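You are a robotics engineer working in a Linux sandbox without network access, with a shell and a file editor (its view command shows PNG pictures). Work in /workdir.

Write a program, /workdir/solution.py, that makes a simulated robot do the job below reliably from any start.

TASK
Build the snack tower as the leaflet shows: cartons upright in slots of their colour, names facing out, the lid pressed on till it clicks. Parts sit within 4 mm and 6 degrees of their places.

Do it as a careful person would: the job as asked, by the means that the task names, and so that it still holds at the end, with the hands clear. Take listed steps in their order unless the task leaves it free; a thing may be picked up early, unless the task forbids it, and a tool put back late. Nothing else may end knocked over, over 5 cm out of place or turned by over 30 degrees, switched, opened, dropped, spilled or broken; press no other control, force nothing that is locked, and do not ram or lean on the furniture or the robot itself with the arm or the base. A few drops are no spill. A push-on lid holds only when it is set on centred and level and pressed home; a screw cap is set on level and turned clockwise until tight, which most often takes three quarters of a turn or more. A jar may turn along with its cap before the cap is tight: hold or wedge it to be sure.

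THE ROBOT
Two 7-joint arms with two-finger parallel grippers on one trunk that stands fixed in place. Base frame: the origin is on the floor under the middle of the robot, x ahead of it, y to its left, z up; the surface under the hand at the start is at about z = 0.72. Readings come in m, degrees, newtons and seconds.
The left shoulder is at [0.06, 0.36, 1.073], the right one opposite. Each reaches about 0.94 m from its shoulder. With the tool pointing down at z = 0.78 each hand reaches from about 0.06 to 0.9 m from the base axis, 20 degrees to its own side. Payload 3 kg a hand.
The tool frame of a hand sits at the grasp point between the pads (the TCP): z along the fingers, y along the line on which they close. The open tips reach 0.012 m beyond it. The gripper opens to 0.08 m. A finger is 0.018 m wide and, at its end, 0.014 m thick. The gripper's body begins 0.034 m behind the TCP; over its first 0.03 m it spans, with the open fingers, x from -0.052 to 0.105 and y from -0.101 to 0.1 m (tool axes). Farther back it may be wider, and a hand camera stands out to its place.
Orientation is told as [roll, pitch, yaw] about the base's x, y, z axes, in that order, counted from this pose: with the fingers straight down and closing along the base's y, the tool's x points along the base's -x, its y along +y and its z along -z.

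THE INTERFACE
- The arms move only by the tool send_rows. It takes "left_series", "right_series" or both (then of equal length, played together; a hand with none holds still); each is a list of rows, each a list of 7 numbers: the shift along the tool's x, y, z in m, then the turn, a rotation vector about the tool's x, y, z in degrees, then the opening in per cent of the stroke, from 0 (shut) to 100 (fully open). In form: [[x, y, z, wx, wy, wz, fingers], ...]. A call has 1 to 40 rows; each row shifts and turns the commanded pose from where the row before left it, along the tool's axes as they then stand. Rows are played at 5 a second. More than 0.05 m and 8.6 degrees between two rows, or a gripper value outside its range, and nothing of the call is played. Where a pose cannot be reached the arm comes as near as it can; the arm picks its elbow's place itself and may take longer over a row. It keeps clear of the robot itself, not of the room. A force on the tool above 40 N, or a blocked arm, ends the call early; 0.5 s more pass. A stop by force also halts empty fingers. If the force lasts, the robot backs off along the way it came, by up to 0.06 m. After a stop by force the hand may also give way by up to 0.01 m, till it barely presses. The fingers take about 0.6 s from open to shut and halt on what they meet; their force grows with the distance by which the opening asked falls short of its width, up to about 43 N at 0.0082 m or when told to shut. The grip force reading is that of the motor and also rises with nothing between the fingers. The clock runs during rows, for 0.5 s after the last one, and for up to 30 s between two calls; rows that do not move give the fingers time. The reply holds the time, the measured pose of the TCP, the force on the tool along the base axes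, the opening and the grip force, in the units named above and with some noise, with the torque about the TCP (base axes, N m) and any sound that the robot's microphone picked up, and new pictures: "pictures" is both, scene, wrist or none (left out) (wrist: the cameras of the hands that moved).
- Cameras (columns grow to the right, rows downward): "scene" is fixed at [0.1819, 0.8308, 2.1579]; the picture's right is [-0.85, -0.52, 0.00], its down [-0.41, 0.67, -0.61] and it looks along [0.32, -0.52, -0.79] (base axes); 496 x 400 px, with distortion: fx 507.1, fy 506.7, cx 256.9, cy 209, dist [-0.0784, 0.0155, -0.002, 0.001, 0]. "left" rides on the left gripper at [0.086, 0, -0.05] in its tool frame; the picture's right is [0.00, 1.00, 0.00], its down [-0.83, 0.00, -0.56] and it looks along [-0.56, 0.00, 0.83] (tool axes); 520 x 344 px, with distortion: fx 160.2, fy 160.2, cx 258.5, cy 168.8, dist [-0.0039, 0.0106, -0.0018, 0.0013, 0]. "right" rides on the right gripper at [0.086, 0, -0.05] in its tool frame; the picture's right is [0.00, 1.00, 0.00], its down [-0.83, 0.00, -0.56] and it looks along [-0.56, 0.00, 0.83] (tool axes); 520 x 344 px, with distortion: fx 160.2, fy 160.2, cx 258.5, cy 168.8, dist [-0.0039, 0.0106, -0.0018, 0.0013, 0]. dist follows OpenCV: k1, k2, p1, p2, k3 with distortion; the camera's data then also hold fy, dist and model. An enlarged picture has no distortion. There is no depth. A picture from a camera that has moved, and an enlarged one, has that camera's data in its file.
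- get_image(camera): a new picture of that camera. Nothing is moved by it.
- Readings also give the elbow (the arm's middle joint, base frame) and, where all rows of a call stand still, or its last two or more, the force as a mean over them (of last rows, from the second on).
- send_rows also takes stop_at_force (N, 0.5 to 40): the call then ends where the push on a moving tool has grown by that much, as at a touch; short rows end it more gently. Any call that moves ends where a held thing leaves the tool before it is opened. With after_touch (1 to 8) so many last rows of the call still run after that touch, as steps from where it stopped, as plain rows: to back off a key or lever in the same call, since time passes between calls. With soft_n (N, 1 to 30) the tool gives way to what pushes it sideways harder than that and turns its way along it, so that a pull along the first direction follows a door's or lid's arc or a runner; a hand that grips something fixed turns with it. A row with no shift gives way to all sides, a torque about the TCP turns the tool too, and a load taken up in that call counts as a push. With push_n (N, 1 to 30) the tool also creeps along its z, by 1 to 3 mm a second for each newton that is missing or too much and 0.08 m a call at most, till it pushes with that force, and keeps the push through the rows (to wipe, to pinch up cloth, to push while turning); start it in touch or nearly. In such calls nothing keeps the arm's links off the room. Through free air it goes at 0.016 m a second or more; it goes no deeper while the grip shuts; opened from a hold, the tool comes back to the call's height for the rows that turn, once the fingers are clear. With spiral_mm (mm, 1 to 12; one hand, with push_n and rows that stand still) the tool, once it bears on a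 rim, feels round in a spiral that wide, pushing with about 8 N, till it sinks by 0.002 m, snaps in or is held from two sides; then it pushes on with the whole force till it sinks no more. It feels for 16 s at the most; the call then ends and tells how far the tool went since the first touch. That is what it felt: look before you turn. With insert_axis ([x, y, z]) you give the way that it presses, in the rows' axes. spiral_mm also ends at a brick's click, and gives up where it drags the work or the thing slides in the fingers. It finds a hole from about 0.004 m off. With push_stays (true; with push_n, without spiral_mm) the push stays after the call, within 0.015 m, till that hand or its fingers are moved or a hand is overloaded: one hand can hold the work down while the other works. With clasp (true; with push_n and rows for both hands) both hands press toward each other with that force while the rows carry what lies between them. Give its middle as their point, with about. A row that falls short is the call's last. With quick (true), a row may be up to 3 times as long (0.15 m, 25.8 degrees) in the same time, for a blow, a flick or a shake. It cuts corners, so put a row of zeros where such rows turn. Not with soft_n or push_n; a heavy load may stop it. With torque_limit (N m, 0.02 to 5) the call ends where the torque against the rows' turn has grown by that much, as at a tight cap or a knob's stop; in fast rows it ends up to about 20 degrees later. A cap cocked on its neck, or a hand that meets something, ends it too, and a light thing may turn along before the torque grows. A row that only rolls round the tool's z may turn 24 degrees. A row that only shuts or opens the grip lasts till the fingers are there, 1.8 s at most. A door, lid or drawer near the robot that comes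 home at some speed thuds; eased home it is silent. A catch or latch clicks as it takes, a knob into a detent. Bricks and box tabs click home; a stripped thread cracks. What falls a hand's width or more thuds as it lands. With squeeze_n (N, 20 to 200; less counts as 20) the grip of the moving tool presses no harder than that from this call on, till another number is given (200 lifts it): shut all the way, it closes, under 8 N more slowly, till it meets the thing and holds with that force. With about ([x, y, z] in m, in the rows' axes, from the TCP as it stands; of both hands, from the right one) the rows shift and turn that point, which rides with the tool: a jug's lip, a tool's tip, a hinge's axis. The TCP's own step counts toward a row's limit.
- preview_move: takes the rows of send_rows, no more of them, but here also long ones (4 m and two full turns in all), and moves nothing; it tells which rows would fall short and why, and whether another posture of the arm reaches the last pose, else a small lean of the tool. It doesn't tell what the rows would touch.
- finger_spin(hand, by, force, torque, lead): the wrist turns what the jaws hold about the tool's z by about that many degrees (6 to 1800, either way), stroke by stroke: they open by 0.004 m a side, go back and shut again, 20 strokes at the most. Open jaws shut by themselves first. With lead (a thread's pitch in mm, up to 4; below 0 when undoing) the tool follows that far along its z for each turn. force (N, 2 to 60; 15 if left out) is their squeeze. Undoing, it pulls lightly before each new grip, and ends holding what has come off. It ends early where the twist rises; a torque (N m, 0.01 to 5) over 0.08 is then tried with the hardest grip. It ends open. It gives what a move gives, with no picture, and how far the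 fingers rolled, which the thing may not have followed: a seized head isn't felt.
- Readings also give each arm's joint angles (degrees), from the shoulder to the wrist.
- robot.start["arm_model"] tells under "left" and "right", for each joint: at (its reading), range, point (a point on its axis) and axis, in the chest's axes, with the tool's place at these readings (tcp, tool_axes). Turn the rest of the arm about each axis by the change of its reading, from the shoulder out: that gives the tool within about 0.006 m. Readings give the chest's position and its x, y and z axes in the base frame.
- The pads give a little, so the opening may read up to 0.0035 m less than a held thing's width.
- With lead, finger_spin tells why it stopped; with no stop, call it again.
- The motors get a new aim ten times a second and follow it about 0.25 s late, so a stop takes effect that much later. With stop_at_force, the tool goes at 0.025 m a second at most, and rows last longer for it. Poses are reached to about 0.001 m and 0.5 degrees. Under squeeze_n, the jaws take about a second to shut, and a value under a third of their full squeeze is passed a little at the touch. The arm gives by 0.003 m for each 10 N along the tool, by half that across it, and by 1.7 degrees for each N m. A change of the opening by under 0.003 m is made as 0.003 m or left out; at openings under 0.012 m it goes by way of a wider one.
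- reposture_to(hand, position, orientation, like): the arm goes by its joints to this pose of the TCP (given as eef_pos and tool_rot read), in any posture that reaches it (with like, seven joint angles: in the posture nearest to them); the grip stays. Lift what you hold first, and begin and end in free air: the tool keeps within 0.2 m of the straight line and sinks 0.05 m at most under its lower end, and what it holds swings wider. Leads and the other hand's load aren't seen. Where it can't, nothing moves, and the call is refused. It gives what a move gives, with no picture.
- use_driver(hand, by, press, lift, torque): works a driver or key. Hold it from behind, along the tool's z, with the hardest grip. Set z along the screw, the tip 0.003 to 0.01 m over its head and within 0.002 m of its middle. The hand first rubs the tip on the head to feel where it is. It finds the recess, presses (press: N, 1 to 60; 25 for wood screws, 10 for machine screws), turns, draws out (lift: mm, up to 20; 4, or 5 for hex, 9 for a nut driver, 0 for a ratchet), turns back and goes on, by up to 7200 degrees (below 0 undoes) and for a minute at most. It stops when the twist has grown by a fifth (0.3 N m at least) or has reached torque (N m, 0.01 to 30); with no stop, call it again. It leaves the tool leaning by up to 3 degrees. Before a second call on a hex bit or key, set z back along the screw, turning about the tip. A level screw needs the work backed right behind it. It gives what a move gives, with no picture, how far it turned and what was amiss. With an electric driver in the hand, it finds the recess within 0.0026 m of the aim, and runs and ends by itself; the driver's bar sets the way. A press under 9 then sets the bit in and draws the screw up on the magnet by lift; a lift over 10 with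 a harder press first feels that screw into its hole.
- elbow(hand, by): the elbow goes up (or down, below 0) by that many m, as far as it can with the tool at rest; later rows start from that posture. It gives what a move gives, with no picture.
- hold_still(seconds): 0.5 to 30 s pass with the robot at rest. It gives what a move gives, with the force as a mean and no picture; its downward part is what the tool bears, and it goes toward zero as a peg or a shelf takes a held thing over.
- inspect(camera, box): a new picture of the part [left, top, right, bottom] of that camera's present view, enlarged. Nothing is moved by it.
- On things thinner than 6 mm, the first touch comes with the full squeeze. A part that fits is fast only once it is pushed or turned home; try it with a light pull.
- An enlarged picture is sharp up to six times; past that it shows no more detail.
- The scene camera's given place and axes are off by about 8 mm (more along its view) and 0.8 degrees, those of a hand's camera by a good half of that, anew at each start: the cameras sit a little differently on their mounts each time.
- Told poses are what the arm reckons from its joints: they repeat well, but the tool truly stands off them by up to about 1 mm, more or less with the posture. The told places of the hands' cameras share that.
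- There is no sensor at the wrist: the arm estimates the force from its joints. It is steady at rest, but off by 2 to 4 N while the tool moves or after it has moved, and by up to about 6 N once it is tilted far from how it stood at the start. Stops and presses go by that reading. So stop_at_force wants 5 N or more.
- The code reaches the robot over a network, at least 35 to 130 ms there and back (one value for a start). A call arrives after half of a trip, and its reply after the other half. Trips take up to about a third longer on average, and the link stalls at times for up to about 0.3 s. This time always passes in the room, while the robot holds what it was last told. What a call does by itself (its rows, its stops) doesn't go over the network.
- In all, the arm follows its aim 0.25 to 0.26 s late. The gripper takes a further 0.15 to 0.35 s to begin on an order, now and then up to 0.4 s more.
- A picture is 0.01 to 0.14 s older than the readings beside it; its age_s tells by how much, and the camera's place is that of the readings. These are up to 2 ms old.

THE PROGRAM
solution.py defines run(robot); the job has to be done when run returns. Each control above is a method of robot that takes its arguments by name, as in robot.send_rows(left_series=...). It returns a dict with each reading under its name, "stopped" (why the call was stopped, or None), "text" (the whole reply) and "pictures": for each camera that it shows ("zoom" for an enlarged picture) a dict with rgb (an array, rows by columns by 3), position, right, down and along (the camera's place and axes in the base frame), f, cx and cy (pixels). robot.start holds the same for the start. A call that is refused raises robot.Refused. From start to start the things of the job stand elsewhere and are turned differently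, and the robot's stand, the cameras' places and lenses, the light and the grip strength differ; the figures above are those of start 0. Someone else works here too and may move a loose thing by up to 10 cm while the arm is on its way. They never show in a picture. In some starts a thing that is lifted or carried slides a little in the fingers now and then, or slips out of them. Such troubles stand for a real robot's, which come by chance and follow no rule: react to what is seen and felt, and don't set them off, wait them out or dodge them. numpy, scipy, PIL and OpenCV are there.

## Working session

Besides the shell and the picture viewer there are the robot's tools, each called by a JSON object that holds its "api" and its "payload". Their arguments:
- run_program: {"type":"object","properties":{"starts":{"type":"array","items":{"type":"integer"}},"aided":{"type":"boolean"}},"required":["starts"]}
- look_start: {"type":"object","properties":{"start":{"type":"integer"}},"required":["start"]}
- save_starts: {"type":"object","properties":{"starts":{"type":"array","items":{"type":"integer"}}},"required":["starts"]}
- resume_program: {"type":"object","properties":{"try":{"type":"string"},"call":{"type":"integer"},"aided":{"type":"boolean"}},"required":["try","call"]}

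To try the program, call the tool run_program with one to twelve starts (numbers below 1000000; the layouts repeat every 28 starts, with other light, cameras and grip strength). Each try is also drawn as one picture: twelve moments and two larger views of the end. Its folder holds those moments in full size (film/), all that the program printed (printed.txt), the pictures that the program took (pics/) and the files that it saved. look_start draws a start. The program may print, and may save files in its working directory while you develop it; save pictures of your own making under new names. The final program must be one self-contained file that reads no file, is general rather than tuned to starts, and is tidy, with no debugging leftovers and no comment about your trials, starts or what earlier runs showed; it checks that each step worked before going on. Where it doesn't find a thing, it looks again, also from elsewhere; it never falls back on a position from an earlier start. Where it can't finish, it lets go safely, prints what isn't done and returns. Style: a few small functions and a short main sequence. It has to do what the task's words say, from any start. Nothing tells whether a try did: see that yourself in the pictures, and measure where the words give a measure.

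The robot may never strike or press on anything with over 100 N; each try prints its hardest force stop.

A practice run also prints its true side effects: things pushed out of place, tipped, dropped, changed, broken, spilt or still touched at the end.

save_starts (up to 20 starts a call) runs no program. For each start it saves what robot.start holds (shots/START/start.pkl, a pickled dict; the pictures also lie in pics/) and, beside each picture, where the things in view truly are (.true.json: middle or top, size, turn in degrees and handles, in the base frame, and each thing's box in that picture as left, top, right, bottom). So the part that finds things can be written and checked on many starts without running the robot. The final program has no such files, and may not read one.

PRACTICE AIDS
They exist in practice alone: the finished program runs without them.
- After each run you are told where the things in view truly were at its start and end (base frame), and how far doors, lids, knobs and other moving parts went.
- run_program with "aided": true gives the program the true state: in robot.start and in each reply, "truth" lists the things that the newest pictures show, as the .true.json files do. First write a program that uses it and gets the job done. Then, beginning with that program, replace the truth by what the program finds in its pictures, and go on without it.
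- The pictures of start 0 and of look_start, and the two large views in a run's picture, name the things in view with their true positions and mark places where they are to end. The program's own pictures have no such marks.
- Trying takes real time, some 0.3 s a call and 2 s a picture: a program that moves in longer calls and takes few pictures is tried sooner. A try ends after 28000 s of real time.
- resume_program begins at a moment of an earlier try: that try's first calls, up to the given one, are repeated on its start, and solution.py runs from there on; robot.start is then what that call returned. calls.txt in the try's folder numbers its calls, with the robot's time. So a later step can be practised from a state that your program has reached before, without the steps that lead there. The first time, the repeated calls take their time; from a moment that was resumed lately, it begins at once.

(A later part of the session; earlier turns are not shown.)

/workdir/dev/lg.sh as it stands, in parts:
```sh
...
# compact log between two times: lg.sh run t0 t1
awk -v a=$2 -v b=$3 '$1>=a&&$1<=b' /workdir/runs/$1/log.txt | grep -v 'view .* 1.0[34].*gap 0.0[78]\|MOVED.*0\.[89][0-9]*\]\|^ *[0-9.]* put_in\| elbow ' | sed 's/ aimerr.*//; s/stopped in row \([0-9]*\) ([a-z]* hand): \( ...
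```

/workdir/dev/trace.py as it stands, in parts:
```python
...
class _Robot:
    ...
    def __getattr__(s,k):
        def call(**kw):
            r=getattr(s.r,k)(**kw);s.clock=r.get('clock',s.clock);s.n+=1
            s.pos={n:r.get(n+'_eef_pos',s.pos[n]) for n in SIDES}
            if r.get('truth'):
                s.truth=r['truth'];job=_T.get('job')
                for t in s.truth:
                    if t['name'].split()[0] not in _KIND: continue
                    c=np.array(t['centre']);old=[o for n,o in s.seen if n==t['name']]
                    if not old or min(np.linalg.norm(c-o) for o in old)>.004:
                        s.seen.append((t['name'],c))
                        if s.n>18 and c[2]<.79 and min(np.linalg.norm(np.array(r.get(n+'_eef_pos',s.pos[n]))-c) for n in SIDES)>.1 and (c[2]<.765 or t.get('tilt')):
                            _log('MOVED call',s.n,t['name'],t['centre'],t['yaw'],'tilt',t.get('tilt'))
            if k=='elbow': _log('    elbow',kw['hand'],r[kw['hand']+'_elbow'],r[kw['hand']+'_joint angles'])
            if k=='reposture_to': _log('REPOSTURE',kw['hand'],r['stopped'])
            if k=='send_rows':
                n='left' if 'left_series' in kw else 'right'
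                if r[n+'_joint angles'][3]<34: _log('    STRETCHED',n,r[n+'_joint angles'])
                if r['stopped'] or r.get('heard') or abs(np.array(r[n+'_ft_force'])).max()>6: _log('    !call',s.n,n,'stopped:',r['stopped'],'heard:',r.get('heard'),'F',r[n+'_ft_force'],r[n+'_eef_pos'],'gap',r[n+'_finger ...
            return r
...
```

{"api": "run_program", "payload": {"starts": [28,30,31,32,33,34,36,37,38,39,40,41], "aided": true}}

```text
start 28: the program ran to its end; ended at 584 s after 318 calls; force stops 0; side effects: none; picture: runs/025_start28/film.png
truly, at the start (base frame, m): large round tier middle [0.796, -0.07, 0.731], turned -90.0 degrees; yellow wafer carton middle [0.611, -0.099, 0.764], turned -27.0 degrees; green cracker carton middle [0.803, 0.101, 0.764], turned 75.0 degrees; yellow wafer carton middle [0.573, 0.053, 0.764], turned 17.0 degrees; green cracker carton middle [0.697, 0.152, 0.764], turned -85.0 degrees; yellow wafer carton middle [0.58, 0.126, 0.764], turned 138.0 degrees; green cracker carton middle [0.889, 0.108, 0.764], turned 76.0 degrees; gold square column middle [0.624, -0.012, 0.771], turned 75.0 degrees; small round tier middle [0.835, -0.293, 0.762], turned -76.0 degrees; purple sweet carton middle [0.598, 0.221, 0.755], turned 129.0 degrees; purple sweet carton middle [0.614, -0.374, 0.755], turned -19.0 degrees; purple sweet carton middle [0.57, -0.237, 0.755], turned -124.0 degrees; purple sweet carton middle [0.724, -0.35, 0.755], turned 150.0 degrees; pink thank-you topper middle [0.676, -0.345, 0.78], turned -90.0 degrees; round lid with gold knob middle [0.684, -0.234, 0.738], turned -94.0 degrees; banknote on a skewer middle [0.652, -0.5, 0.849], turned -90.0 degrees
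truly, at the end (base frame, m): large round tier middle [0.753, -0.088, 0.731], turned -108.0 degrees; yellow wafer carton middle [0.7, -0.071, 0.77], turned -108.0 degrees; green cracker carton middle [0.747, -0.028, 0.77], turned -168.0 degrees; yellow wafer carton middle [0.776, -0.155, 0.77], turned 12.0 degrees; green cracker carton middle [0.712, -0.135, 0.77], turned -48.0 degrees; yellow wafer carton middle [0.809, -0.048, 0.77], turned 132.0 degrees; green cracker carton middle [0.823, -0.111, 0.77], turned 72.0 degrees; gold square column middle [0.761, -0.091, 0.777], turned -108.0 degrees; small round tier middle [0.761, -0.091, 0.858], turned 160.0 degrees; purple sweet carton middle [0.774, -0.055, 0.857], turned 160.0 degrees; purple sweet carton middle [0.748, -0.128, 0.857], turned -20.0 degrees; purple sweet carton middle [0.798, -0.105, 0.857], turned 70.0 degrees; purple sweet carton middle [0.725, -0.079, 0.857], turned -109.0 degrees; pink thank-you topper middle [0.761, -0.093, 0.96], turned -109.0 degrees; round lid with gold knob middle [0.761, -0.091, 0.912], turned 155.0 degrees; banknote on a skewer middle [0.592, -0.545, 0.849], turned -90.0 degrees
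The tower is built.
real 718s cpu 27s views 80

start 30: the program ran to its end; ended at 588 s after 307 calls; force stops 0; side effects: none; picture: runs/025_start30/film.png
truly, at the start (base frame, m): large round tier middle [0.746, 0.08, 0.731], turned -90.0 degrees; yellow wafer carton middle [0.691, 0.209, 0.764], turned -2.0 degrees; green cracker carton middle [0.53, 0.341, 0.764], turned 26.0 degrees; yellow wafer carton middle [0.607, 0.223, 0.764], turned -1.0 degrees; green cracker carton middle [0.572, 0.167, 0.764], turned 21.0 degrees; yellow wafer carton middle [0.784, 0.317, 0.764], turned 124.0 degrees; green cracker carton middle [0.627, 0.307, 0.764], turned -132.0 degrees; gold square column middle [0.828, 0.235, 0.771], turned -19.0 degrees; small round tier middle [0.77, -0.149, 0.762], turned -10.0 degrees; purple sweet carton middle [0.553, 0.022, 0.755], turned 14.0 degrees; purple sweet carton middle [0.789, -0.051, 0.755], turned 172.0 degrees; purple sweet carton middle [0.509, 0.1, 0.755], turned -175.0 degrees; purple sweet carton middle [0.611, -0.276, 0.755], turned -110.0 degrees; pink thank-you topper middle [0.626, -0.195, 0.78], turned -90.0 degrees; round lid with gold knob middle [0.597, -0.077, 0.738], turned -90.0 degrees; banknote on a skewer middle [0.602, -0.35, 0.849], turned -90.0 degrees
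truly, at the end (base frame, m): large round tier middle [0.746, 0.08, 0.731], turned -90.0 degrees; yellow wafer carton middle [0.788, 0.138, 0.77], turned 150.0 degrees; green cracker carton middle [0.82, 0.08, 0.77], turned 89.0 degrees; yellow wafer carton middle [0.69, 0.081, 0.77], turned -90.0 degrees; green cracker carton middle [0.722, 0.024, 0.77], turned -31.0 degrees; yellow wafer carton middle [0.788, 0.024, 0.77], turned 30.0 degrees; green cracker carton middle [0.723, 0.137, 0.77], turned -150.0 degrees; gold square column middle [0.755, 0.08, 0.777], turned 180.0 degrees; small round tier middle [0.755, 0.08, 0.858], turned -91.0 degrees; purple sweet carton middle [0.755, 0.041, 0.857], turned -1.0 degrees; purple sweet carton middle [0.716, 0.081, 0.857], turned -91.0 degrees; purple sweet carton middle [0.756, 0.119, 0.857], turned 179.0 degrees; purple sweet carton middle [0.794, 0.079, 0.857], turned 89.0 degrees; pink thank-you topper middle [0.756, 0.081, 0.96], turned -90.0 degrees; round lid with gold knob middle [0.755, 0.08, 0.912], turned -138.0 degrees; banknote on a skewer middle [0.542, -0.395, 0.849], turned -90.0 degrees
The tower is built.
real 731s cpu 21s views 76

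start 31: the program ran to its end; ended at 596 s after 321 calls; force stops 0; side effects: none; picture: runs/025_start31/film.png
truly, at the start (base frame, m): large round tier middle [0.755, -0.103, 0.731], turned -3.0 degrees; yellow wafer carton middle [0.577, 0.124, 0.764], turned -70.0 degrees; green cracker carton middle [0.649, 0.103, 0.764], turned 68.0 degrees; yellow wafer carton middle [0.802, 0.049, 0.764], turned -63.0 degrees; green cracker carton middle [0.583, 0.05, 0.764], turned 101.0 degrees; yellow wafer carton middle [0.599, -0.109, 0.764], turned 38.0 degrees; green cracker carton middle [0.894, 0.102, 0.764], turned 62.0 degrees; gold square column middle [0.609, -0.19, 0.771], turned -107.0 degrees; small round tier middle [0.79, -0.41, 0.762], turned 165.0 degrees; purple sweet carton middle [0.807, -0.241, 0.755], turned -22.0 degrees; purple sweet carton middle [0.741, -0.253, 0.755], turned -25.0 degrees; purple sweet carton middle [0.669, -0.428, 0.755], turned -46.0 degrees; purple sweet carton middle [0.809, -0.298, 0.755], turned -166.0 degrees; pink thank-you topper middle [0.626, -0.395, 0.78], turned -90.0 degrees; round lid with gold knob middle [0.607, -0.288, 0.738], turned -90.0 degrees; banknote on a skewer middle [0.602, -0.55, 0.849], turned -90.0 degrees
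truly, at the end (base frame, m): large round tier middle [0.755, -0.103, 0.731], turned -3.0 degrees; yellow wafer carton middle [0.753, -0.159, 0.77], turned -3.0 degrees; green cracker carton middle [0.811, -0.131, 0.77], turned 57.0 degrees; yellow wafer carton middle [0.701, -0.059, 0.77], turned -123.0 degrees; green cracker carton middle [0.759, -0.031, 0.77], turned 176.0 degrees; yellow wafer carton middle [0.814, -0.066, 0.77], turned 117.0 degrees; green cracker carton middle [0.697, -0.125, 0.77], turned -62.0 degrees; gold square column middle [0.756, -0.095, 0.777], turned 177.0 degrees; small round tier middle [0.756, -0.095, 0.858], turned 86.0 degrees; purple sweet carton middle [0.795, -0.097, 0.857], turned 86.0 degrees; purple sweet carton middle [0.753, -0.134, 0.857], turned -4.0 degrees; purple sweet carton middle [0.717, -0.092, 0.857], turned -95.0 degrees; purple sweet carton middle [0.759, -0.056, 0.857], turned 176.0 degrees; pink thank-you topper middle [0.757, -0.094, 0.96], turned 175.0 degrees; round lid with gold knob middle [0.756, -0.095, 0.912], turned -41.0 degrees; banknote on a skewer middle [0.542, -0.595, 0.849], turned -90.0 degrees
The tower is built.
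real 752s cpu 22s views 79

start 32: the program ran to its end; ended at 246 s after 110 calls; force stops 0; side effects: none; picture: runs/025_start32/film.png
truly, at the start (base frame, m): large round tier middle [0.708, -0.035, 0.731], turned -91.0 degrees; yellow wafer carton middle [0.602, 0.165, 0.764], turned 45.0 degrees; green cracker carton middle [0.481, -0.162, 0.764], turned -50.0 degrees; yellow wafer carton middle [0.491, 0.225, 0.764], turned 22.0 degrees; green cracker carton middle [0.587, 0.091, 0.764], turned 175.0 degrees; yellow wafer carton middle [0.478, 0.121, 0.764], turned 83.0 degrees; green cracker carton middle [0.759, 0.113, 0.764], turned 47.0 degrees; gold square column middle [0.561, 0.019, 0.771], turned 69.0 degrees; small round tier middle [0.728, -0.294, 0.762], turned -70.0 degrees; purple sweet carton middle [0.487, -0.087, 0.755], turned 100.0 degrees; purple sweet carton middle [0.669, -0.426, 0.755], turned -13.0 degrees; purple sweet carton middle [0.48, -0.325, 0.755], turned -119.0 degrees; purple sweet carton middle [0.614, -0.299, 0.755], turned -76.0 degrees; pink thank-you topper middle [0.576, -0.345, 0.78], turned -90.0 degrees; round lid with gold knob middle [0.578, -0.205, 0.738], turned -91.0 degrees; banknote on a skewer middle [0.552, -0.5, 0.849], turned -90.0 degrees
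truly, at the end (base frame, m): large round tier middle [0.708, -0.035, 0.731], turned -91.0 degrees; yellow wafer carton middle [0.662, 0.207, 0.746], turned 0.0 degrees; green cracker carton middle [0.481, -0.162, 0.764], turned -50.0 degrees; yellow wafer carton middle [0.491, 0.225, 0.764], turned 22.0 degrees; green cracker carton middle [0.587, 0.091, 0.764], turned 175.0 degrees; yellow wafer carton middle [0.478, 0.121, 0.764], turned 83.0 degrees; green cracker carton middle [0.759, 0.113, 0.764], turned 47.0 degrees; gold square column middle [0.561, 0.019, 0.771], turned 69.0 degrees; small round tier middle [0.728, -0.294, 0.762], turned -70.0 degrees; purple sweet carton middle [0.487, -0.087, 0.755], turned 100.0 degrees; purple sweet carton middle [0.669, -0.426, 0.755], turned -13.0 degrees; purple sweet carton middle [0.48, -0.325, 0.755], turned -119.0 degrees; purple sweet carton middle [0.614, -0.299, 0.755], turned -76.0 degrees; pink thank-you topper middle [0.576, -0.345, 0.78], turned -90.0 degrees; round lid with gold knob middle [0.578, -0.205, 0.738], turned -91.0 degrees; banknote on a skewer middle [0.492, -0.545, 0.849], turned -90.0 degrees
Looking again: stopped in row 7 (left hand): the held thing left the tool; the commanded pose is now the measured one
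Stopped: not found: yellow
Not in place: yellow, green, column, small tier, purple, lid, topper
real 280s cpu 36s views 39

start 33: the program ran to its end; ended at 606 s after 316 calls; force stops 0; side effects: none; picture: runs/025_start33/film.png
truly, at the start (base frame, m): large round tier middle [0.696, -0.02, 0.731], turned -90.0 degrees; yellow wafer carton middle [0.531, 0.183, 0.764], turned -41.0 degrees; green cracker carton middle [0.47, 0.0, 0.764], turned 50.0 degrees; yellow wafer carton middle [0.778, 0.108, 0.764], turned -11.0 degrees; green cracker carton middle [0.737, 0.217, 0.764], turned -141.0 degrees; yellow wafer carton middle [0.494, 0.072, 0.764], turned 127.0 degrees; green cracker carton middle [0.555, -0.014, 0.764], turned -36.0 degrees; gold square column middle [0.667, 0.22, 0.771], turned 81.0 degrees; small round tier middle [0.699, -0.27, 0.762], turned -101.0 degrees; purple sweet carton middle [0.606, 0.11, 0.755], turned -43.0 degrees; purple sweet carton middle [0.746, -0.162, 0.755], turned 155.0 degrees; purple sweet carton middle [0.517, -0.263, 0.755], turned 8.0 degrees; purple sweet carton middle [0.519, -0.38, 0.755], turned 22.0 degrees; pink thank-you topper middle [0.576, -0.295, 0.78], turned -90.0 degrees; round lid with gold knob middle [0.519, -0.135, 0.738], turned 2.0 degrees; banknote on a skewer middle [0.552, -0.45, 0.849], turned -90.0 degrees
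truly, at the end (base frame, m): large round tier middle [0.696, -0.02, 0.731], turned -90.0 degrees; yellow wafer carton middle [0.738, 0.037, 0.77], turned 149.0 degrees; green cracker carton middle [0.673, -0.075, 0.77], turned -30.0 degrees; yellow wafer carton middle [0.64, -0.02, 0.77], turned -89.0 degrees; green cracker carton middle [0.673, 0.037, 0.77], turned -150.0 degrees; yellow wafer carton middle [0.738, -0.076, 0.77], turned 30.0 degrees; green cracker carton middle [0.77, -0.02, 0.77], turned 90.0 degrees; gold square column middle [0.705, -0.02, 0.777], turned 90.0 degrees; small round tier middle [0.705, -0.02, 0.858], turned 89.0 degrees; purple sweet carton middle [0.705, -0.059, 0.857], turned -1.0 degrees; purple sweet carton middle [0.744, -0.021, 0.857], turned 89.0 degrees; purple sweet carton middle [0.667, -0.019, 0.857], turned -91.0 degrees; pink thank-you topper middle [0.705, -0.021, 0.96], turned -92.0 degrees; round lid with gold knob middle [0.705, -0.02, 0.912], turned -46.0 degrees; banknote on a skewer middle [0.492, -0.495, 0.849], turned -90.0 degrees; banknote on a skewer middle [0.552, -0.45, 0.849], turned -90.0 degrees
The tower is built.
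real 728s cpu 24s views 78

start 34: the program ran to its end; ended at 644 s after 329 calls; force stops 0; side effects: none; picture: runs/025_start34/film.png
truly, at the start (base frame, m): large round tier middle [0.776, -0.003, 0.731], turned 90.0 degrees; yellow wafer carton middle [0.571, -0.143, 0.764], turned -21.0 degrees; green cracker carton middle [0.54, -0.218, 0.764], turned -86.0 degrees; yellow wafer carton middle [0.624, 0.007, 0.764], turned -142.0 degrees; green cracker carton middle [0.589, 0.16, 0.764], turned 72.0 degrees; yellow wafer carton middle [0.801, 0.171, 0.764], turned -26.0 degrees; green cracker carton middle [0.776, -0.154, 0.764], turned -157.0 degrees; gold square column middle [0.604, -0.062, 0.771], turned -96.0 degrees; small round tier middle [0.909, -0.419, 0.762], turned -165.0 degrees; purple sweet carton middle [0.715, -0.438, 0.755], turned 39.0 degrees; purple sweet carton middle [0.684, -0.158, 0.755], turned 106.0 degrees; purple sweet carton middle [0.623, -0.483, 0.755], turned 1.0 degrees; purple sweet carton middle [0.803, -0.247, 0.755], turned -133.0 degrees; pink thank-you topper middle [0.676, -0.395, 0.78], turned -90.0 degrees; round lid with gold knob middle [0.639, -0.265, 0.738], turned -102.0 degrees; banknote on a skewer middle [0.652, -0.55, 0.849], turned -90.0 degrees
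truly, at the end (base frame, m): large round tier middle [0.748, -0.043, 0.731], turned 90.0 degrees; yellow wafer carton middle [0.805, -0.043, 0.77], turned 90.0 degrees; green cracker carton middle [0.675, -0.043, 0.77], turned -90.0 degrees; yellow wafer carton middle [0.708, -0.099, 0.77], turned -30.0 degrees; green cracker carton middle [0.771, 0.013, 0.77], turned 150.0 degrees; yellow wafer carton middle [0.707, 0.014, 0.77], turned -150.0 degrees; green cracker carton middle [0.772, -0.099, 0.77], turned 31.0 degrees; gold square column middle [0.739, -0.043, 0.777], turned -90.0 degrees; small round tier middle [0.739, -0.042, 0.858], turned 180.0 degrees; purple sweet carton middle [0.778, -0.042, 0.857], turned 90.0 degrees; purple sweet carton middle [0.739, -0.081, 0.857], turned 0.0 degrees; purple sweet carton middle [0.7, -0.043, 0.857], turned -90.0 degrees; purple sweet carton middle [0.74, -0.003, 0.857], turned 180.0 degrees; pink thank-you topper middle [0.739, -0.043, 0.96], turned -89.0 degrees; round lid with gold knob middle [0.739, -0.042, 0.912], turned -14.0 degrees; banknote on a skewer middle [0.592, -0.595, 0.849], turned -90.0 degrees
Looking again: stopped in row 4 (right hand): the held thing left the tool; the commanded pose is now the measured one
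The tower is built.
real 756s cpu 25s views 83

start 36: the program ran to its end; ended at 636 s after 344 calls; force stops 0; side effects: none; picture: runs/025_start36/film.png
truly, at the start (base frame, m): large round tier middle [0.798, -0.102, 0.731], turned -92.0 degrees; yellow wafer carton middle [0.568, -0.304, 0.764], turned 129.0 degrees; green cracker carton middle [0.589, -0.115, 0.764], turned -40.0 degrees; yellow wafer carton middle [0.578, 0.049, 0.764], turned 115.0 degrees; green cracker carton middle [0.66, 0.049, 0.764], turned -32.0 degrees; yellow wafer carton middle [0.718, 0.168, 0.764], turned -51.0 degrees; green cracker carton middle [0.853, 0.119, 0.764], turned 106.0 degrees; gold square column middle [0.768, 0.043, 0.771], turned -136.0 degrees; small round tier middle [0.826, -0.373, 0.762], turned -90.0 degrees; purple sweet carton middle [0.578, 0.117, 0.755], turned -101.0 degrees; purple sweet carton middle [0.584, -0.38, 0.755], turned 116.0 degrees; purple sweet carton middle [0.695, -0.505, 0.755], turned -18.0 degrees; purple sweet carton middle [0.721, -0.391, 0.755], turned -161.0 degrees; pink thank-you topper middle [0.676, -0.395, 0.78], turned -90.0 degrees; round lid with gold knob middle [0.686, -0.286, 0.738], turned -99.0 degrees; banknote on a skewer middle [0.652, -0.55, 0.849], turned -90.0 degrees
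truly, at the end (base frame, m): large round tier middle [0.752, -0.101, 0.731], turned -93.0 degrees; yellow wafer carton middle [0.79, -0.159, 0.77], turned 28.0 degrees; green cracker carton middle [0.725, -0.157, 0.77], turned -33.0 degrees; yellow wafer carton middle [0.796, -0.048, 0.77], turned 147.0 degrees; green cracker carton middle [0.826, -0.105, 0.77], turned 88.0 degrees; yellow wafer carton middle [0.696, -0.099, 0.77], turned -93.0 degrees; green cracker carton middle [0.731, -0.044, 0.77], turned -153.0 degrees; gold square column middle [0.761, -0.102, 0.777], turned -2.0 degrees; small round tier middle [0.761, -0.102, 0.858], turned 178.0 degrees; purple sweet carton middle [0.722, -0.101, 0.857], turned -92.0 degrees; purple sweet carton middle [0.8, -0.104, 0.857], turned 88.0 degrees; purple sweet carton middle [0.759, -0.142, 0.857], turned -2.0 degrees; pink thank-you topper middle [0.76, -0.103, 0.96], turned -94.0 degrees; round lid with gold knob middle [0.761, -0.102, 0.912], turned 155.0 degrees; banknote on a skewer middle [0.592, -0.595, 0.849], turned -90.0 degrees; banknote on a skewer middle [0.652, -0.55, 0.849], turned -90.0 degrees
Looking again: stopped in row 4 (right hand): the held thing left the tool; the commanded pose is now the measured one
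The tower is built.
real 765s cpu 29s views 89

start 37: the program ran to its end; ended at 638 s after 325 calls; force stops 0; side effects: none; picture: runs/025_start37/film.png
truly, at the start (base frame, m): large round tier middle [0.796, 0.03, 0.731], turned -90.0 degrees; yellow wafer carton middle [0.529, 0.101, 0.764], turned 72.0 degrees; green cracker carton middle [0.596, 0.173, 0.764], turned 112.0 degrees; yellow wafer carton middle [0.613, -0.036, 0.764], turned 168.0 degrees; green cracker carton middle [0.716, 0.242, 0.764], turned 154.0 degrees; yellow wafer carton middle [0.854, 0.182, 0.764], turned 132.0 degrees; green cracker carton middle [0.78, 0.307, 0.764], turned -165.0 degrees; gold square column middle [0.658, 0.037, 0.771], turned 4.0 degrees; small round tier middle [0.824, -0.242, 0.762], turned -8.0 degrees; purple sweet carton middle [0.585, 0.069, 0.755], turned 69.0 degrees; purple sweet carton middle [0.585, -0.234, 0.755], turned -30.0 degrees; purple sweet carton middle [0.546, -0.074, 0.755], turned 94.0 degrees; purple sweet carton middle [0.634, -0.319, 0.755], turned 118.0 degrees; pink thank-you topper middle [0.676, -0.245, 0.78], turned -90.0 degrees; round lid with gold knob middle [0.661, -0.13, 0.738], turned -83.0 degrees; banknote on a skewer middle [0.652, -0.4, 0.849], turned -90.0 degrees
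truly, at the end (base frame, m): large round tier middle [0.725, 0.031, 0.731], turned -90.0 degrees; yellow wafer carton middle [0.765, -0.025, 0.77], turned 30.0 degrees; green cracker carton middle [0.701, -0.025, 0.77], turned -31.0 degrees; yellow wafer carton middle [0.668, 0.03, 0.77], turned -90.0 degrees; green cracker carton middle [0.7, 0.087, 0.77], turned -149.0 degrees; yellow wafer carton middle [0.765, 0.088, 0.77], turned 150.0 degrees; green cracker carton middle [0.798, 0.032, 0.77], turned 90.0 degrees; gold square column middle [0.733, 0.031, 0.777], turned -89.0 degrees; small round tier middle [0.733, 0.031, 0.858], turned -179.0 degrees; purple sweet carton middle [0.695, 0.031, 0.857], turned -89.0 degrees; purple sweet carton middle [0.734, -0.008, 0.857], turned 1.0 degrees; purple sweet carton middle [0.772, 0.032, 0.857], turned 91.0 degrees; purple sweet carton middle [0.733, 0.071, 0.857], turned -179.0 degrees; pink thank-you topper middle [0.735, 0.031, 0.96], turned -90.0 degrees; round lid with gold knob middle [0.733, 0.031, 0.912], turned 8.0 degrees; banknote on a skewer middle [0.592, -0.445, 0.849], turned -90.0 degrees
The tower is built.
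real 751s cpu 30s views 80

start 38: the program ran to its end; ended at 746 s after 404 calls; force stops 0; side effects: none; picture: runs/025_start38/film.png
truly, at the start (base frame, m): large round tier middle [0.752, -0.079, 0.731], turned -9.0 degrees; yellow wafer carton middle [0.587, 0.007, 0.764], turned 144.0 degrees; green cracker carton middle [0.722, 0.179, 0.764], turned -90.0 degrees; yellow wafer carton middle [0.791, 0.112, 0.764], turned -163.0 degrees; green cracker carton middle [0.516, -0.212, 0.764], turned -112.0 degrees; yellow wafer carton middle [0.58, 0.139, 0.764], turned -52.0 degrees; green cracker carton middle [0.529, -0.124, 0.764], turned 140.0 degrees; gold square column middle [0.52, -0.018, 0.771], turned 146.0 degrees; small round tier middle [0.773, -0.368, 0.762], turned -16.0 degrees; purple sweet carton middle [0.603, -0.145, 0.755], turned -1.0 degrees; purple sweet carton middle [0.598, -0.087, 0.755], turned 157.0 degrees; purple sweet carton middle [0.507, -0.292, 0.755], turned -131.0 degrees; purple sweet carton middle [0.533, -0.395, 0.755], turned -10.0 degrees; pink thank-you topper middle [0.626, -0.395, 0.78], turned -90.0 degrees; round lid with gold knob middle [0.622, -0.263, 0.738], turned -89.0 degrees; banknote on a skewer middle [0.602, -0.55, 0.849], turned -90.0 degrees
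truly, at the end (base frame, m): large round tier middle [0.752, -0.079, 0.731], turned -9.0 degrees; yellow wafer carton middle [0.744, -0.134, 0.77], turned -9.0 degrees; green cracker carton middle [0.763, -0.006, 0.77], turned 171.0 degrees; yellow wafer carton middle [0.703, -0.029, 0.77], turned -128.0 degrees; green cracker carton middle [0.693, -0.094, 0.77], turned -69.0 degrees; yellow wafer carton middle [0.814, -0.047, 0.77], turned 111.0 degrees; green cracker carton middle [0.804, -0.111, 0.77], turned 50.0 degrees; gold square column middle [0.754, -0.07, 0.777], turned 171.0 degrees; small round tier middle [0.754, -0.07, 0.858], turned -99.0 degrees; purple sweet carton middle [0.716, -0.065, 0.857], turned -99.0 degrees; purple sweet carton middle [0.793, -0.075, 0.857], turned 81.0 degrees; purple sweet carton middle [0.748, -0.108, 0.857], turned -9.0 degrees; pink thank-you topper middle [0.755, -0.071, 0.96], turned 171.0 degrees; round lid with gold knob middle [0.754, -0.07, 0.912], turned -10.0 degrees; banknote on a skewer middle [0.542, -0.595, 0.849], turned -90.0 degrees; banknote on a skewer middle [0.602, -0.55, 0.849], turned -90.0 degrees
Looking again: stopped in row 4 (left hand): the held thing left the tool; the commanded pose is now the measured one
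Looking again: the green did not go in
The tower is built.
real 878s cpu 29s views 105

start 39: the program ran to its end; ended at 593 s after 310 calls; force stops 0; side effects: none; picture: runs/025_start39/film.png
truly, at the start (base frame, m): large round tier middle [0.746, 0.03, 0.731], turned -90.0 degrees; yellow wafer carton middle [0.753, -0.155, 0.764], turned 77.0 degrees; green cracker carton middle [0.586, 0.187, 0.764], turned 48.0 degrees; yellow wafer carton middle [0.533, -0.036, 0.764], turned 156.0 degrees; green cracker carton middle [0.787, 0.171, 0.764], turned 100.0 degrees; yellow wafer carton middle [0.702, 0.172, 0.764], turned 123.0 degrees; green cracker carton middle [0.659, 0.273, 0.764], turned -109.0 degrees; gold square column middle [0.8, 0.281, 0.771], turned -95.0 degrees; small round tier middle [0.736, -0.265, 0.762], turned -176.0 degrees; purple sweet carton middle [0.568, -0.277, 0.755], turned -53.0 degrees; purple sweet carton middle [0.547, 0.025, 0.755], turned 126.0 degrees; purple sweet carton middle [0.604, -0.038, 0.755], turned 81.0 degrees; purple sweet carton middle [0.577, 0.083, 0.755], turned 168.0 degrees; pink thank-you topper middle [0.626, -0.245, 0.78], turned -90.0 degrees; round lid with gold knob middle [0.649, -0.128, 0.738], turned -89.0 degrees; banknote on a skewer middle [0.602, -0.4, 0.849], turned -90.0 degrees
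truly, at the end (base frame, m): large round tier middle [0.718, 0.03, 0.731], turned -90.0 degrees; yellow wafer carton middle [0.759, -0.026, 0.77], turned 30.0 degrees; green cracker carton middle [0.792, 0.03, 0.77], turned 90.0 degrees; yellow wafer carton middle [0.759, 0.087, 0.77], turned 150.0 degrees; green cracker carton middle [0.694, 0.086, 0.77], turned -150.0 degrees; yellow wafer carton middle [0.661, 0.029, 0.77], turned -90.0 degrees; green cracker carton middle [0.693, -0.027, 0.77], turned -30.0 degrees; gold square column middle [0.726, 0.03, 0.777], turned 91.0 degrees; small round tier middle [0.727, 0.03, 0.858], turned 92.0 degrees; purple sweet carton middle [0.728, -0.009, 0.857], turned 2.0 degrees; purple sweet carton middle [0.726, 0.069, 0.857], turned -178.0 degrees; purple sweet carton middle [0.765, 0.031, 0.857], turned 92.0 degrees; purple sweet carton middle [0.687, 0.029, 0.857], turned -88.0 degrees; pink thank-you topper middle [0.725, 0.03, 0.96], turned -89.0 degrees; round lid with gold knob middle [0.727, 0.03, 0.912], turned 46.0 degrees; banknote on a skewer middle [0.542, -0.445, 0.849], turned -90.0 degrees
The tower is built.
real 709s cpu 26s views 77

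start 40: the program ran to its end; ended at 551 s after 290 calls; force stops 0; side effects: none; picture: runs/025_start40/film.png
truly, at the start (base frame, m): large round tier middle [0.732, 0.009, 0.731], turned -84.0 degrees; yellow wafer carton middle [0.514, 0.012, 0.764], turned 71.0 degrees; green cracker carton middle [0.56, 0.01, 0.764], turned 91.0 degrees; yellow wafer carton middle [0.494, -0.166, 0.764], turned 175.0 degrees; green cracker carton middle [0.78, 0.216, 0.764], turned 78.0 degrees; yellow wafer carton middle [0.549, 0.121, 0.764], turned 159.0 degrees; green cracker carton middle [0.663, 0.181, 0.764], turned 172.0 degrees; gold square column middle [0.763, 0.15, 0.771], turned -9.0 degrees; small round tier middle [0.782, -0.328, 0.762], turned 102.0 degrees; purple sweet carton middle [0.524, -0.079, 0.755], turned 52.0 degrees; purple sweet carton middle [0.584, 0.213, 0.755], turned -81.0 degrees; purple sweet carton middle [0.785, -0.212, 0.755], turned 39.0 degrees; purple sweet carton middle [0.522, -0.234, 0.755], turned -160.0 degrees; pink thank-you topper middle [0.626, -0.295, 0.78], turned -90.0 degrees; round lid with gold knob middle [0.62, -0.168, 0.738], turned -83.0 degrees; banknote on a skewer middle [0.602, -0.45, 0.849], turned -90.0 degrees
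truly, at the end (base frame, m): large round tier middle [0.732, 0.009, 0.731], turned -84.0 degrees; yellow wafer carton middle [0.767, 0.07, 0.77], turned 156.0 degrees; green cracker carton middle [0.714, -0.049, 0.77], turned -23.0 degrees; yellow wafer carton middle [0.675, 0.004, 0.77], turned -84.0 degrees; green cracker carton middle [0.804, 0.017, 0.77], turned 96.0 degrees; yellow wafer carton middle [0.779, -0.044, 0.77], turned 35.0 degrees; green cracker carton middle [0.703, 0.061, 0.77], turned -144.0 degrees; gold square column middle [0.741, 0.01, 0.777], turned -174.0 degrees; small round tier middle [0.741, 0.01, 0.858], turned -177.0 degrees; purple sweet carton middle [0.702, 0.008, 0.857], turned -87.0 degrees; purple sweet carton middle [0.78, 0.012, 0.857], turned 93.0 degrees; purple sweet carton middle [0.743, -0.029, 0.857], turned 3.0 degrees; purple sweet carton middle [0.738, 0.049, 0.857], turned -177.0 degrees; pink thank-you topper middle [0.742, 0.011, 0.96], turned -86.0 degrees; round lid with gold knob middle [0.741, 0.01, 0.912], turned 11.0 degrees; banknote on a skewer middle [0.542, -0.495, 0.849], turned -90.0 degrees
The tower is built.
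real 678s cpu 22s views 72

start 41: the program ran to its end; ended at 601 s after 310 calls; force stops 0; side effects: none; picture: runs/025_start41/film.png
truly, at the start (base frame, m): large round tier middle [0.737, -0.011, 0.731], turned -89.0 degrees; yellow wafer carton middle [0.728, 0.243, 0.764], turned -16.0 degrees; green cracker carton middle [0.514, -0.037, 0.764], turned 140.0 degrees; yellow wafer carton middle [0.513, 0.167, 0.764], turned -37.0 degrees; green cracker carton middle [0.856, 0.142, 0.764], turned -13.0 degrees; yellow wafer carton middle [0.679, 0.113, 0.764], turned -178.0 degrees; green cracker carton middle [0.587, 0.176, 0.764], turned 105.0 degrees; gold square column middle [0.735, 0.177, 0.771], turned 158.0 degrees; small round tier middle [0.804, -0.327, 0.762], turned -89.0 degrees; purple sweet carton middle [0.652, -0.176, 0.755], turned 172.0 degrees; purple sweet carton middle [0.588, 0.018, 0.755], turned 174.0 degrees; purple sweet carton middle [0.658, -0.253, 0.755], turned 89.0 degrees; purple sweet carton middle [0.712, -0.244, 0.755], turned 100.0 degrees; pink thank-you topper middle [0.626, -0.296, 0.78], turned -90.0 degrees; round lid with gold knob middle [0.556, -0.141, 0.738], turned -93.0 degrees; banknote on a skewer middle [0.602, -0.45, 0.849], turned -90.0 degrees
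truly, at the end (base frame, m): large round tier middle [0.721, -0.03, 0.731], turned -89.0 degrees; yellow wafer carton middle [0.665, -0.031, 0.77], turned -89.0 degrees; green cracker carton middle [0.795, -0.029, 0.77], turned 91.0 degrees; yellow wafer carton middle [0.763, -0.086, 0.77], turned 31.0 degrees; green cracker carton middle [0.696, 0.026, 0.77], turned -149.0 degrees; yellow wafer carton middle [0.761, 0.027, 0.77], turned 151.0 degrees; green cracker carton middle [0.697, -0.087, 0.77], turned -29.0 degrees; gold square column middle [0.73, -0.03, 0.777], turned 1.0 degrees; small round tier middle [0.73, -0.03, 0.858], turned -178.0 degrees; purple sweet carton middle [0.728, 0.009, 0.857], turned -178.0 degrees; purple sweet carton middle [0.769, -0.028, 0.857], turned 92.0 degrees; purple sweet carton middle [0.691, -0.031, 0.857], turned -88.0 degrees; purple sweet carton middle [0.73, -0.069, 0.857], turned 2.0 degrees; pink thank-you topper middle [0.73, -0.031, 0.96], turned -89.0 degrees; round lid with gold knob middle [0.73, -0.03, 0.912], turned 176.0 degrees; banknote on a skewer middle [0.542, -0.495, 0.849], turned -90.0 degrees
The tower is built.
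real 721s cpu 26s views 77
```

```bash
cd /workdir; for r in runs/025_*; do echo "$(basename $r) stops $(grep -c 'force on the tool' $r/log.txt) $(grep 'STRETCH\|REPOS' $r/log.txt | wc -l) lowshare: $(grep -o 'fit \(put_in\|confirm\|measure_load\|slide_tier\) [a-z]* *[a-z]* 0\.[0-5][0-9]\|fit [a-z_]* [a-z]* *[a-z]* nan' $r/log.txt | grep -v check_around | sed 's/fit //' | tr '\n' ';') $(grep 'colour' $r/log.txt | awk '$5==1' | wc -l)"; done; grep -h "force on the tool\|left the tool\|MOVED" runs/025_*/log.txt | sed 's/stopped in row \([0-9]*\) ([a-z]* hand): \(.\{18\}\).*heard/row \1 \2 heard/;s/stopped: //;s/heard: None//' | grep -v RAISED | cut -c1-130
```

```text
025_start28 stops 0 0 lowshare:  0
025_start30 stops 4 0 lowshare:  0
025_start31 stops 4 0 lowshare:  0
025_start32 stops 0 0 lowshare: confirm yellow 0.29; 0
025_start33 stops 1 0 lowshare:  0
025_start34 stops 1 0 lowshare: confirm purple nan; 0
025_start36 stops 2 0 lowshare: update column nan; 0
025_start37 stops 0 0 lowshare:  0
025_start38 stops 10 0 lowshare:  0
025_start39 stops 0 0 lowshare: confirm yellow 0.56; 0
025_start40 stops 0 0 lowshare:  0
025_start41 stops 0 0 lowshare:  0
 143.2     !call 63 left row 7 the force on the t  F [-1.8, 1.7, 1.6] [0.7885, 0.0224, 0.8143] gap 0.019
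 147.7     !call 67 left row 9 the force on the t  F [-1.7, 1.5, 3.2] [0.7869, 0.0228, 0.8024] gap 0.019
 303.2     !call 152 left row 8 the force on the t  F [0.5, 2.3, 3.3] [0.7547, 0.0799, 0.8057] gap 0.0361
 567.5     !call 295 left row 12 the force on the t  F [1.5, 1.1, 3.3] [0.7563, 0.0802, 0.9948] gap 0.0014
 338.0     !call 167 right row 6 the force on the t  F [-0.9, 1.0, -1.3] [0.7562, -0.0941, 0.8165] gap 0.036
 440.3     !call 235 right row 6 the force on the t  F [-1.0, 0.5, -2.2] [0.7958, -0.0977, 0.8923] gap 0.0374
 474.2     !call 253 right row 8 the force on the t  F [-1.7, 1.6, 0.9] [0.7654, -0.3895, 0.7793] gap 0.0157
 574.7     !call 309 right row 12 the force on the t  F [-2.7, 1.2, 1.3] [0.7571, -0.0946, 0.9951] gap 0.0014
  94.3 MOVED call 40 yellow wafer carton [0.662, 0.207, 0.746] 130.0 tilt 90
  94.3     !call 40 left row 7 the held thing lef  F [0.4, 0.0, 0.7] [0.6083, 0.1582, 0.9185] gap 0.0461
 101.1     !call 45 left row 8 the force on the t  F [-0.4, 0.0, 3.1] [0.6398, -0.0192, 0.8027] gap 0.018
 192.1     !call 89 right row 8 the force on the t  F [0.4, -0.5, 1.3] [0.8058, -0.0433, 0.803] gap 0.0502
 255.1     !call 117 right row 4 the held thing lef  F [0.1, -0.8, 0.9] [0.5893, 0.1608, 0.8788] gap 0.0151
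 425.4     !call 221 right row 8 the force on the t  F [-1.4, -1.1, 0.6] [0.7961, -0.3454, 0.7797] gap 0.0157
 511.3     !call 274 right row 4 the held thing lef  F [-0.7, -1.1, -1.1] [0.6856, -0.2869, 0.8522] gap 0.0
 621.2     !call 335 right row 12 the force on the t  F [-1.2, -0.1, 0.8] [0.7609, -0.1031, 0.9944] gap 0.0014
 101.9     !call 44 left row 4 the held thing lef  F [0.9, 1.6, 0.3] [0.7898, 0.1106, 0.8817] gap 0.0155
 287.9     !call 133 left row 7 the force on the t  F [0.2, 2.0, 0.2] [0.7634, -0.0069, 0.8159] gap 0.0192
 291.5     !call 137 left row 5 the force on the t  F [0.9, -0.8, 1.1] [0.7611, -0.0053, 0.8154] gap 0.0192
 295.3     !call 141 left row 5 the force on the t  F [-0.4, -0.2, 0.5] [0.7569, -0.0048, 0.8168] gap 0.0192
 299.0     !call 145 left row 5 the force on the t  F [0.0, 0.5, -0.5] [0.7608, -0.0056, 0.8165] gap 0.0192
 302.6     !call 149 left row 5 the force on the t  F [-0.6, 0.8, 0.1] [0.7567, -0.006, 0.8161] gap 0.0192
 306.2     !call 153 left row 4 the force on the t  F [-0.7, -1.8, 1.3] [0.7568, -0.0036, 0.8162] gap 0.0192
 310.1     !call 157 left row 5 the force on the t  F [-0.8, 0.2, -1.4] [0.7532, -0.0041, 0.8164] gap 0.0192
 314.1     !call 161 left row 6 the force on the t  F [-1.2, -0.4, -0.9] [0.7616, -0.0052, 0.8159] gap 0.0192
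 322.9     !call 166 left row 8 the force on the t  F [0.3, 0.8, 1.1] [0.7245, 0.1765, 0.7971] gap 0.0192
 725.9     !call 392 right row 11 the force on the t  F [0.4, -1.3, 0.7] [0.7543, -0.069, 0.9953] gap 0.0015
```

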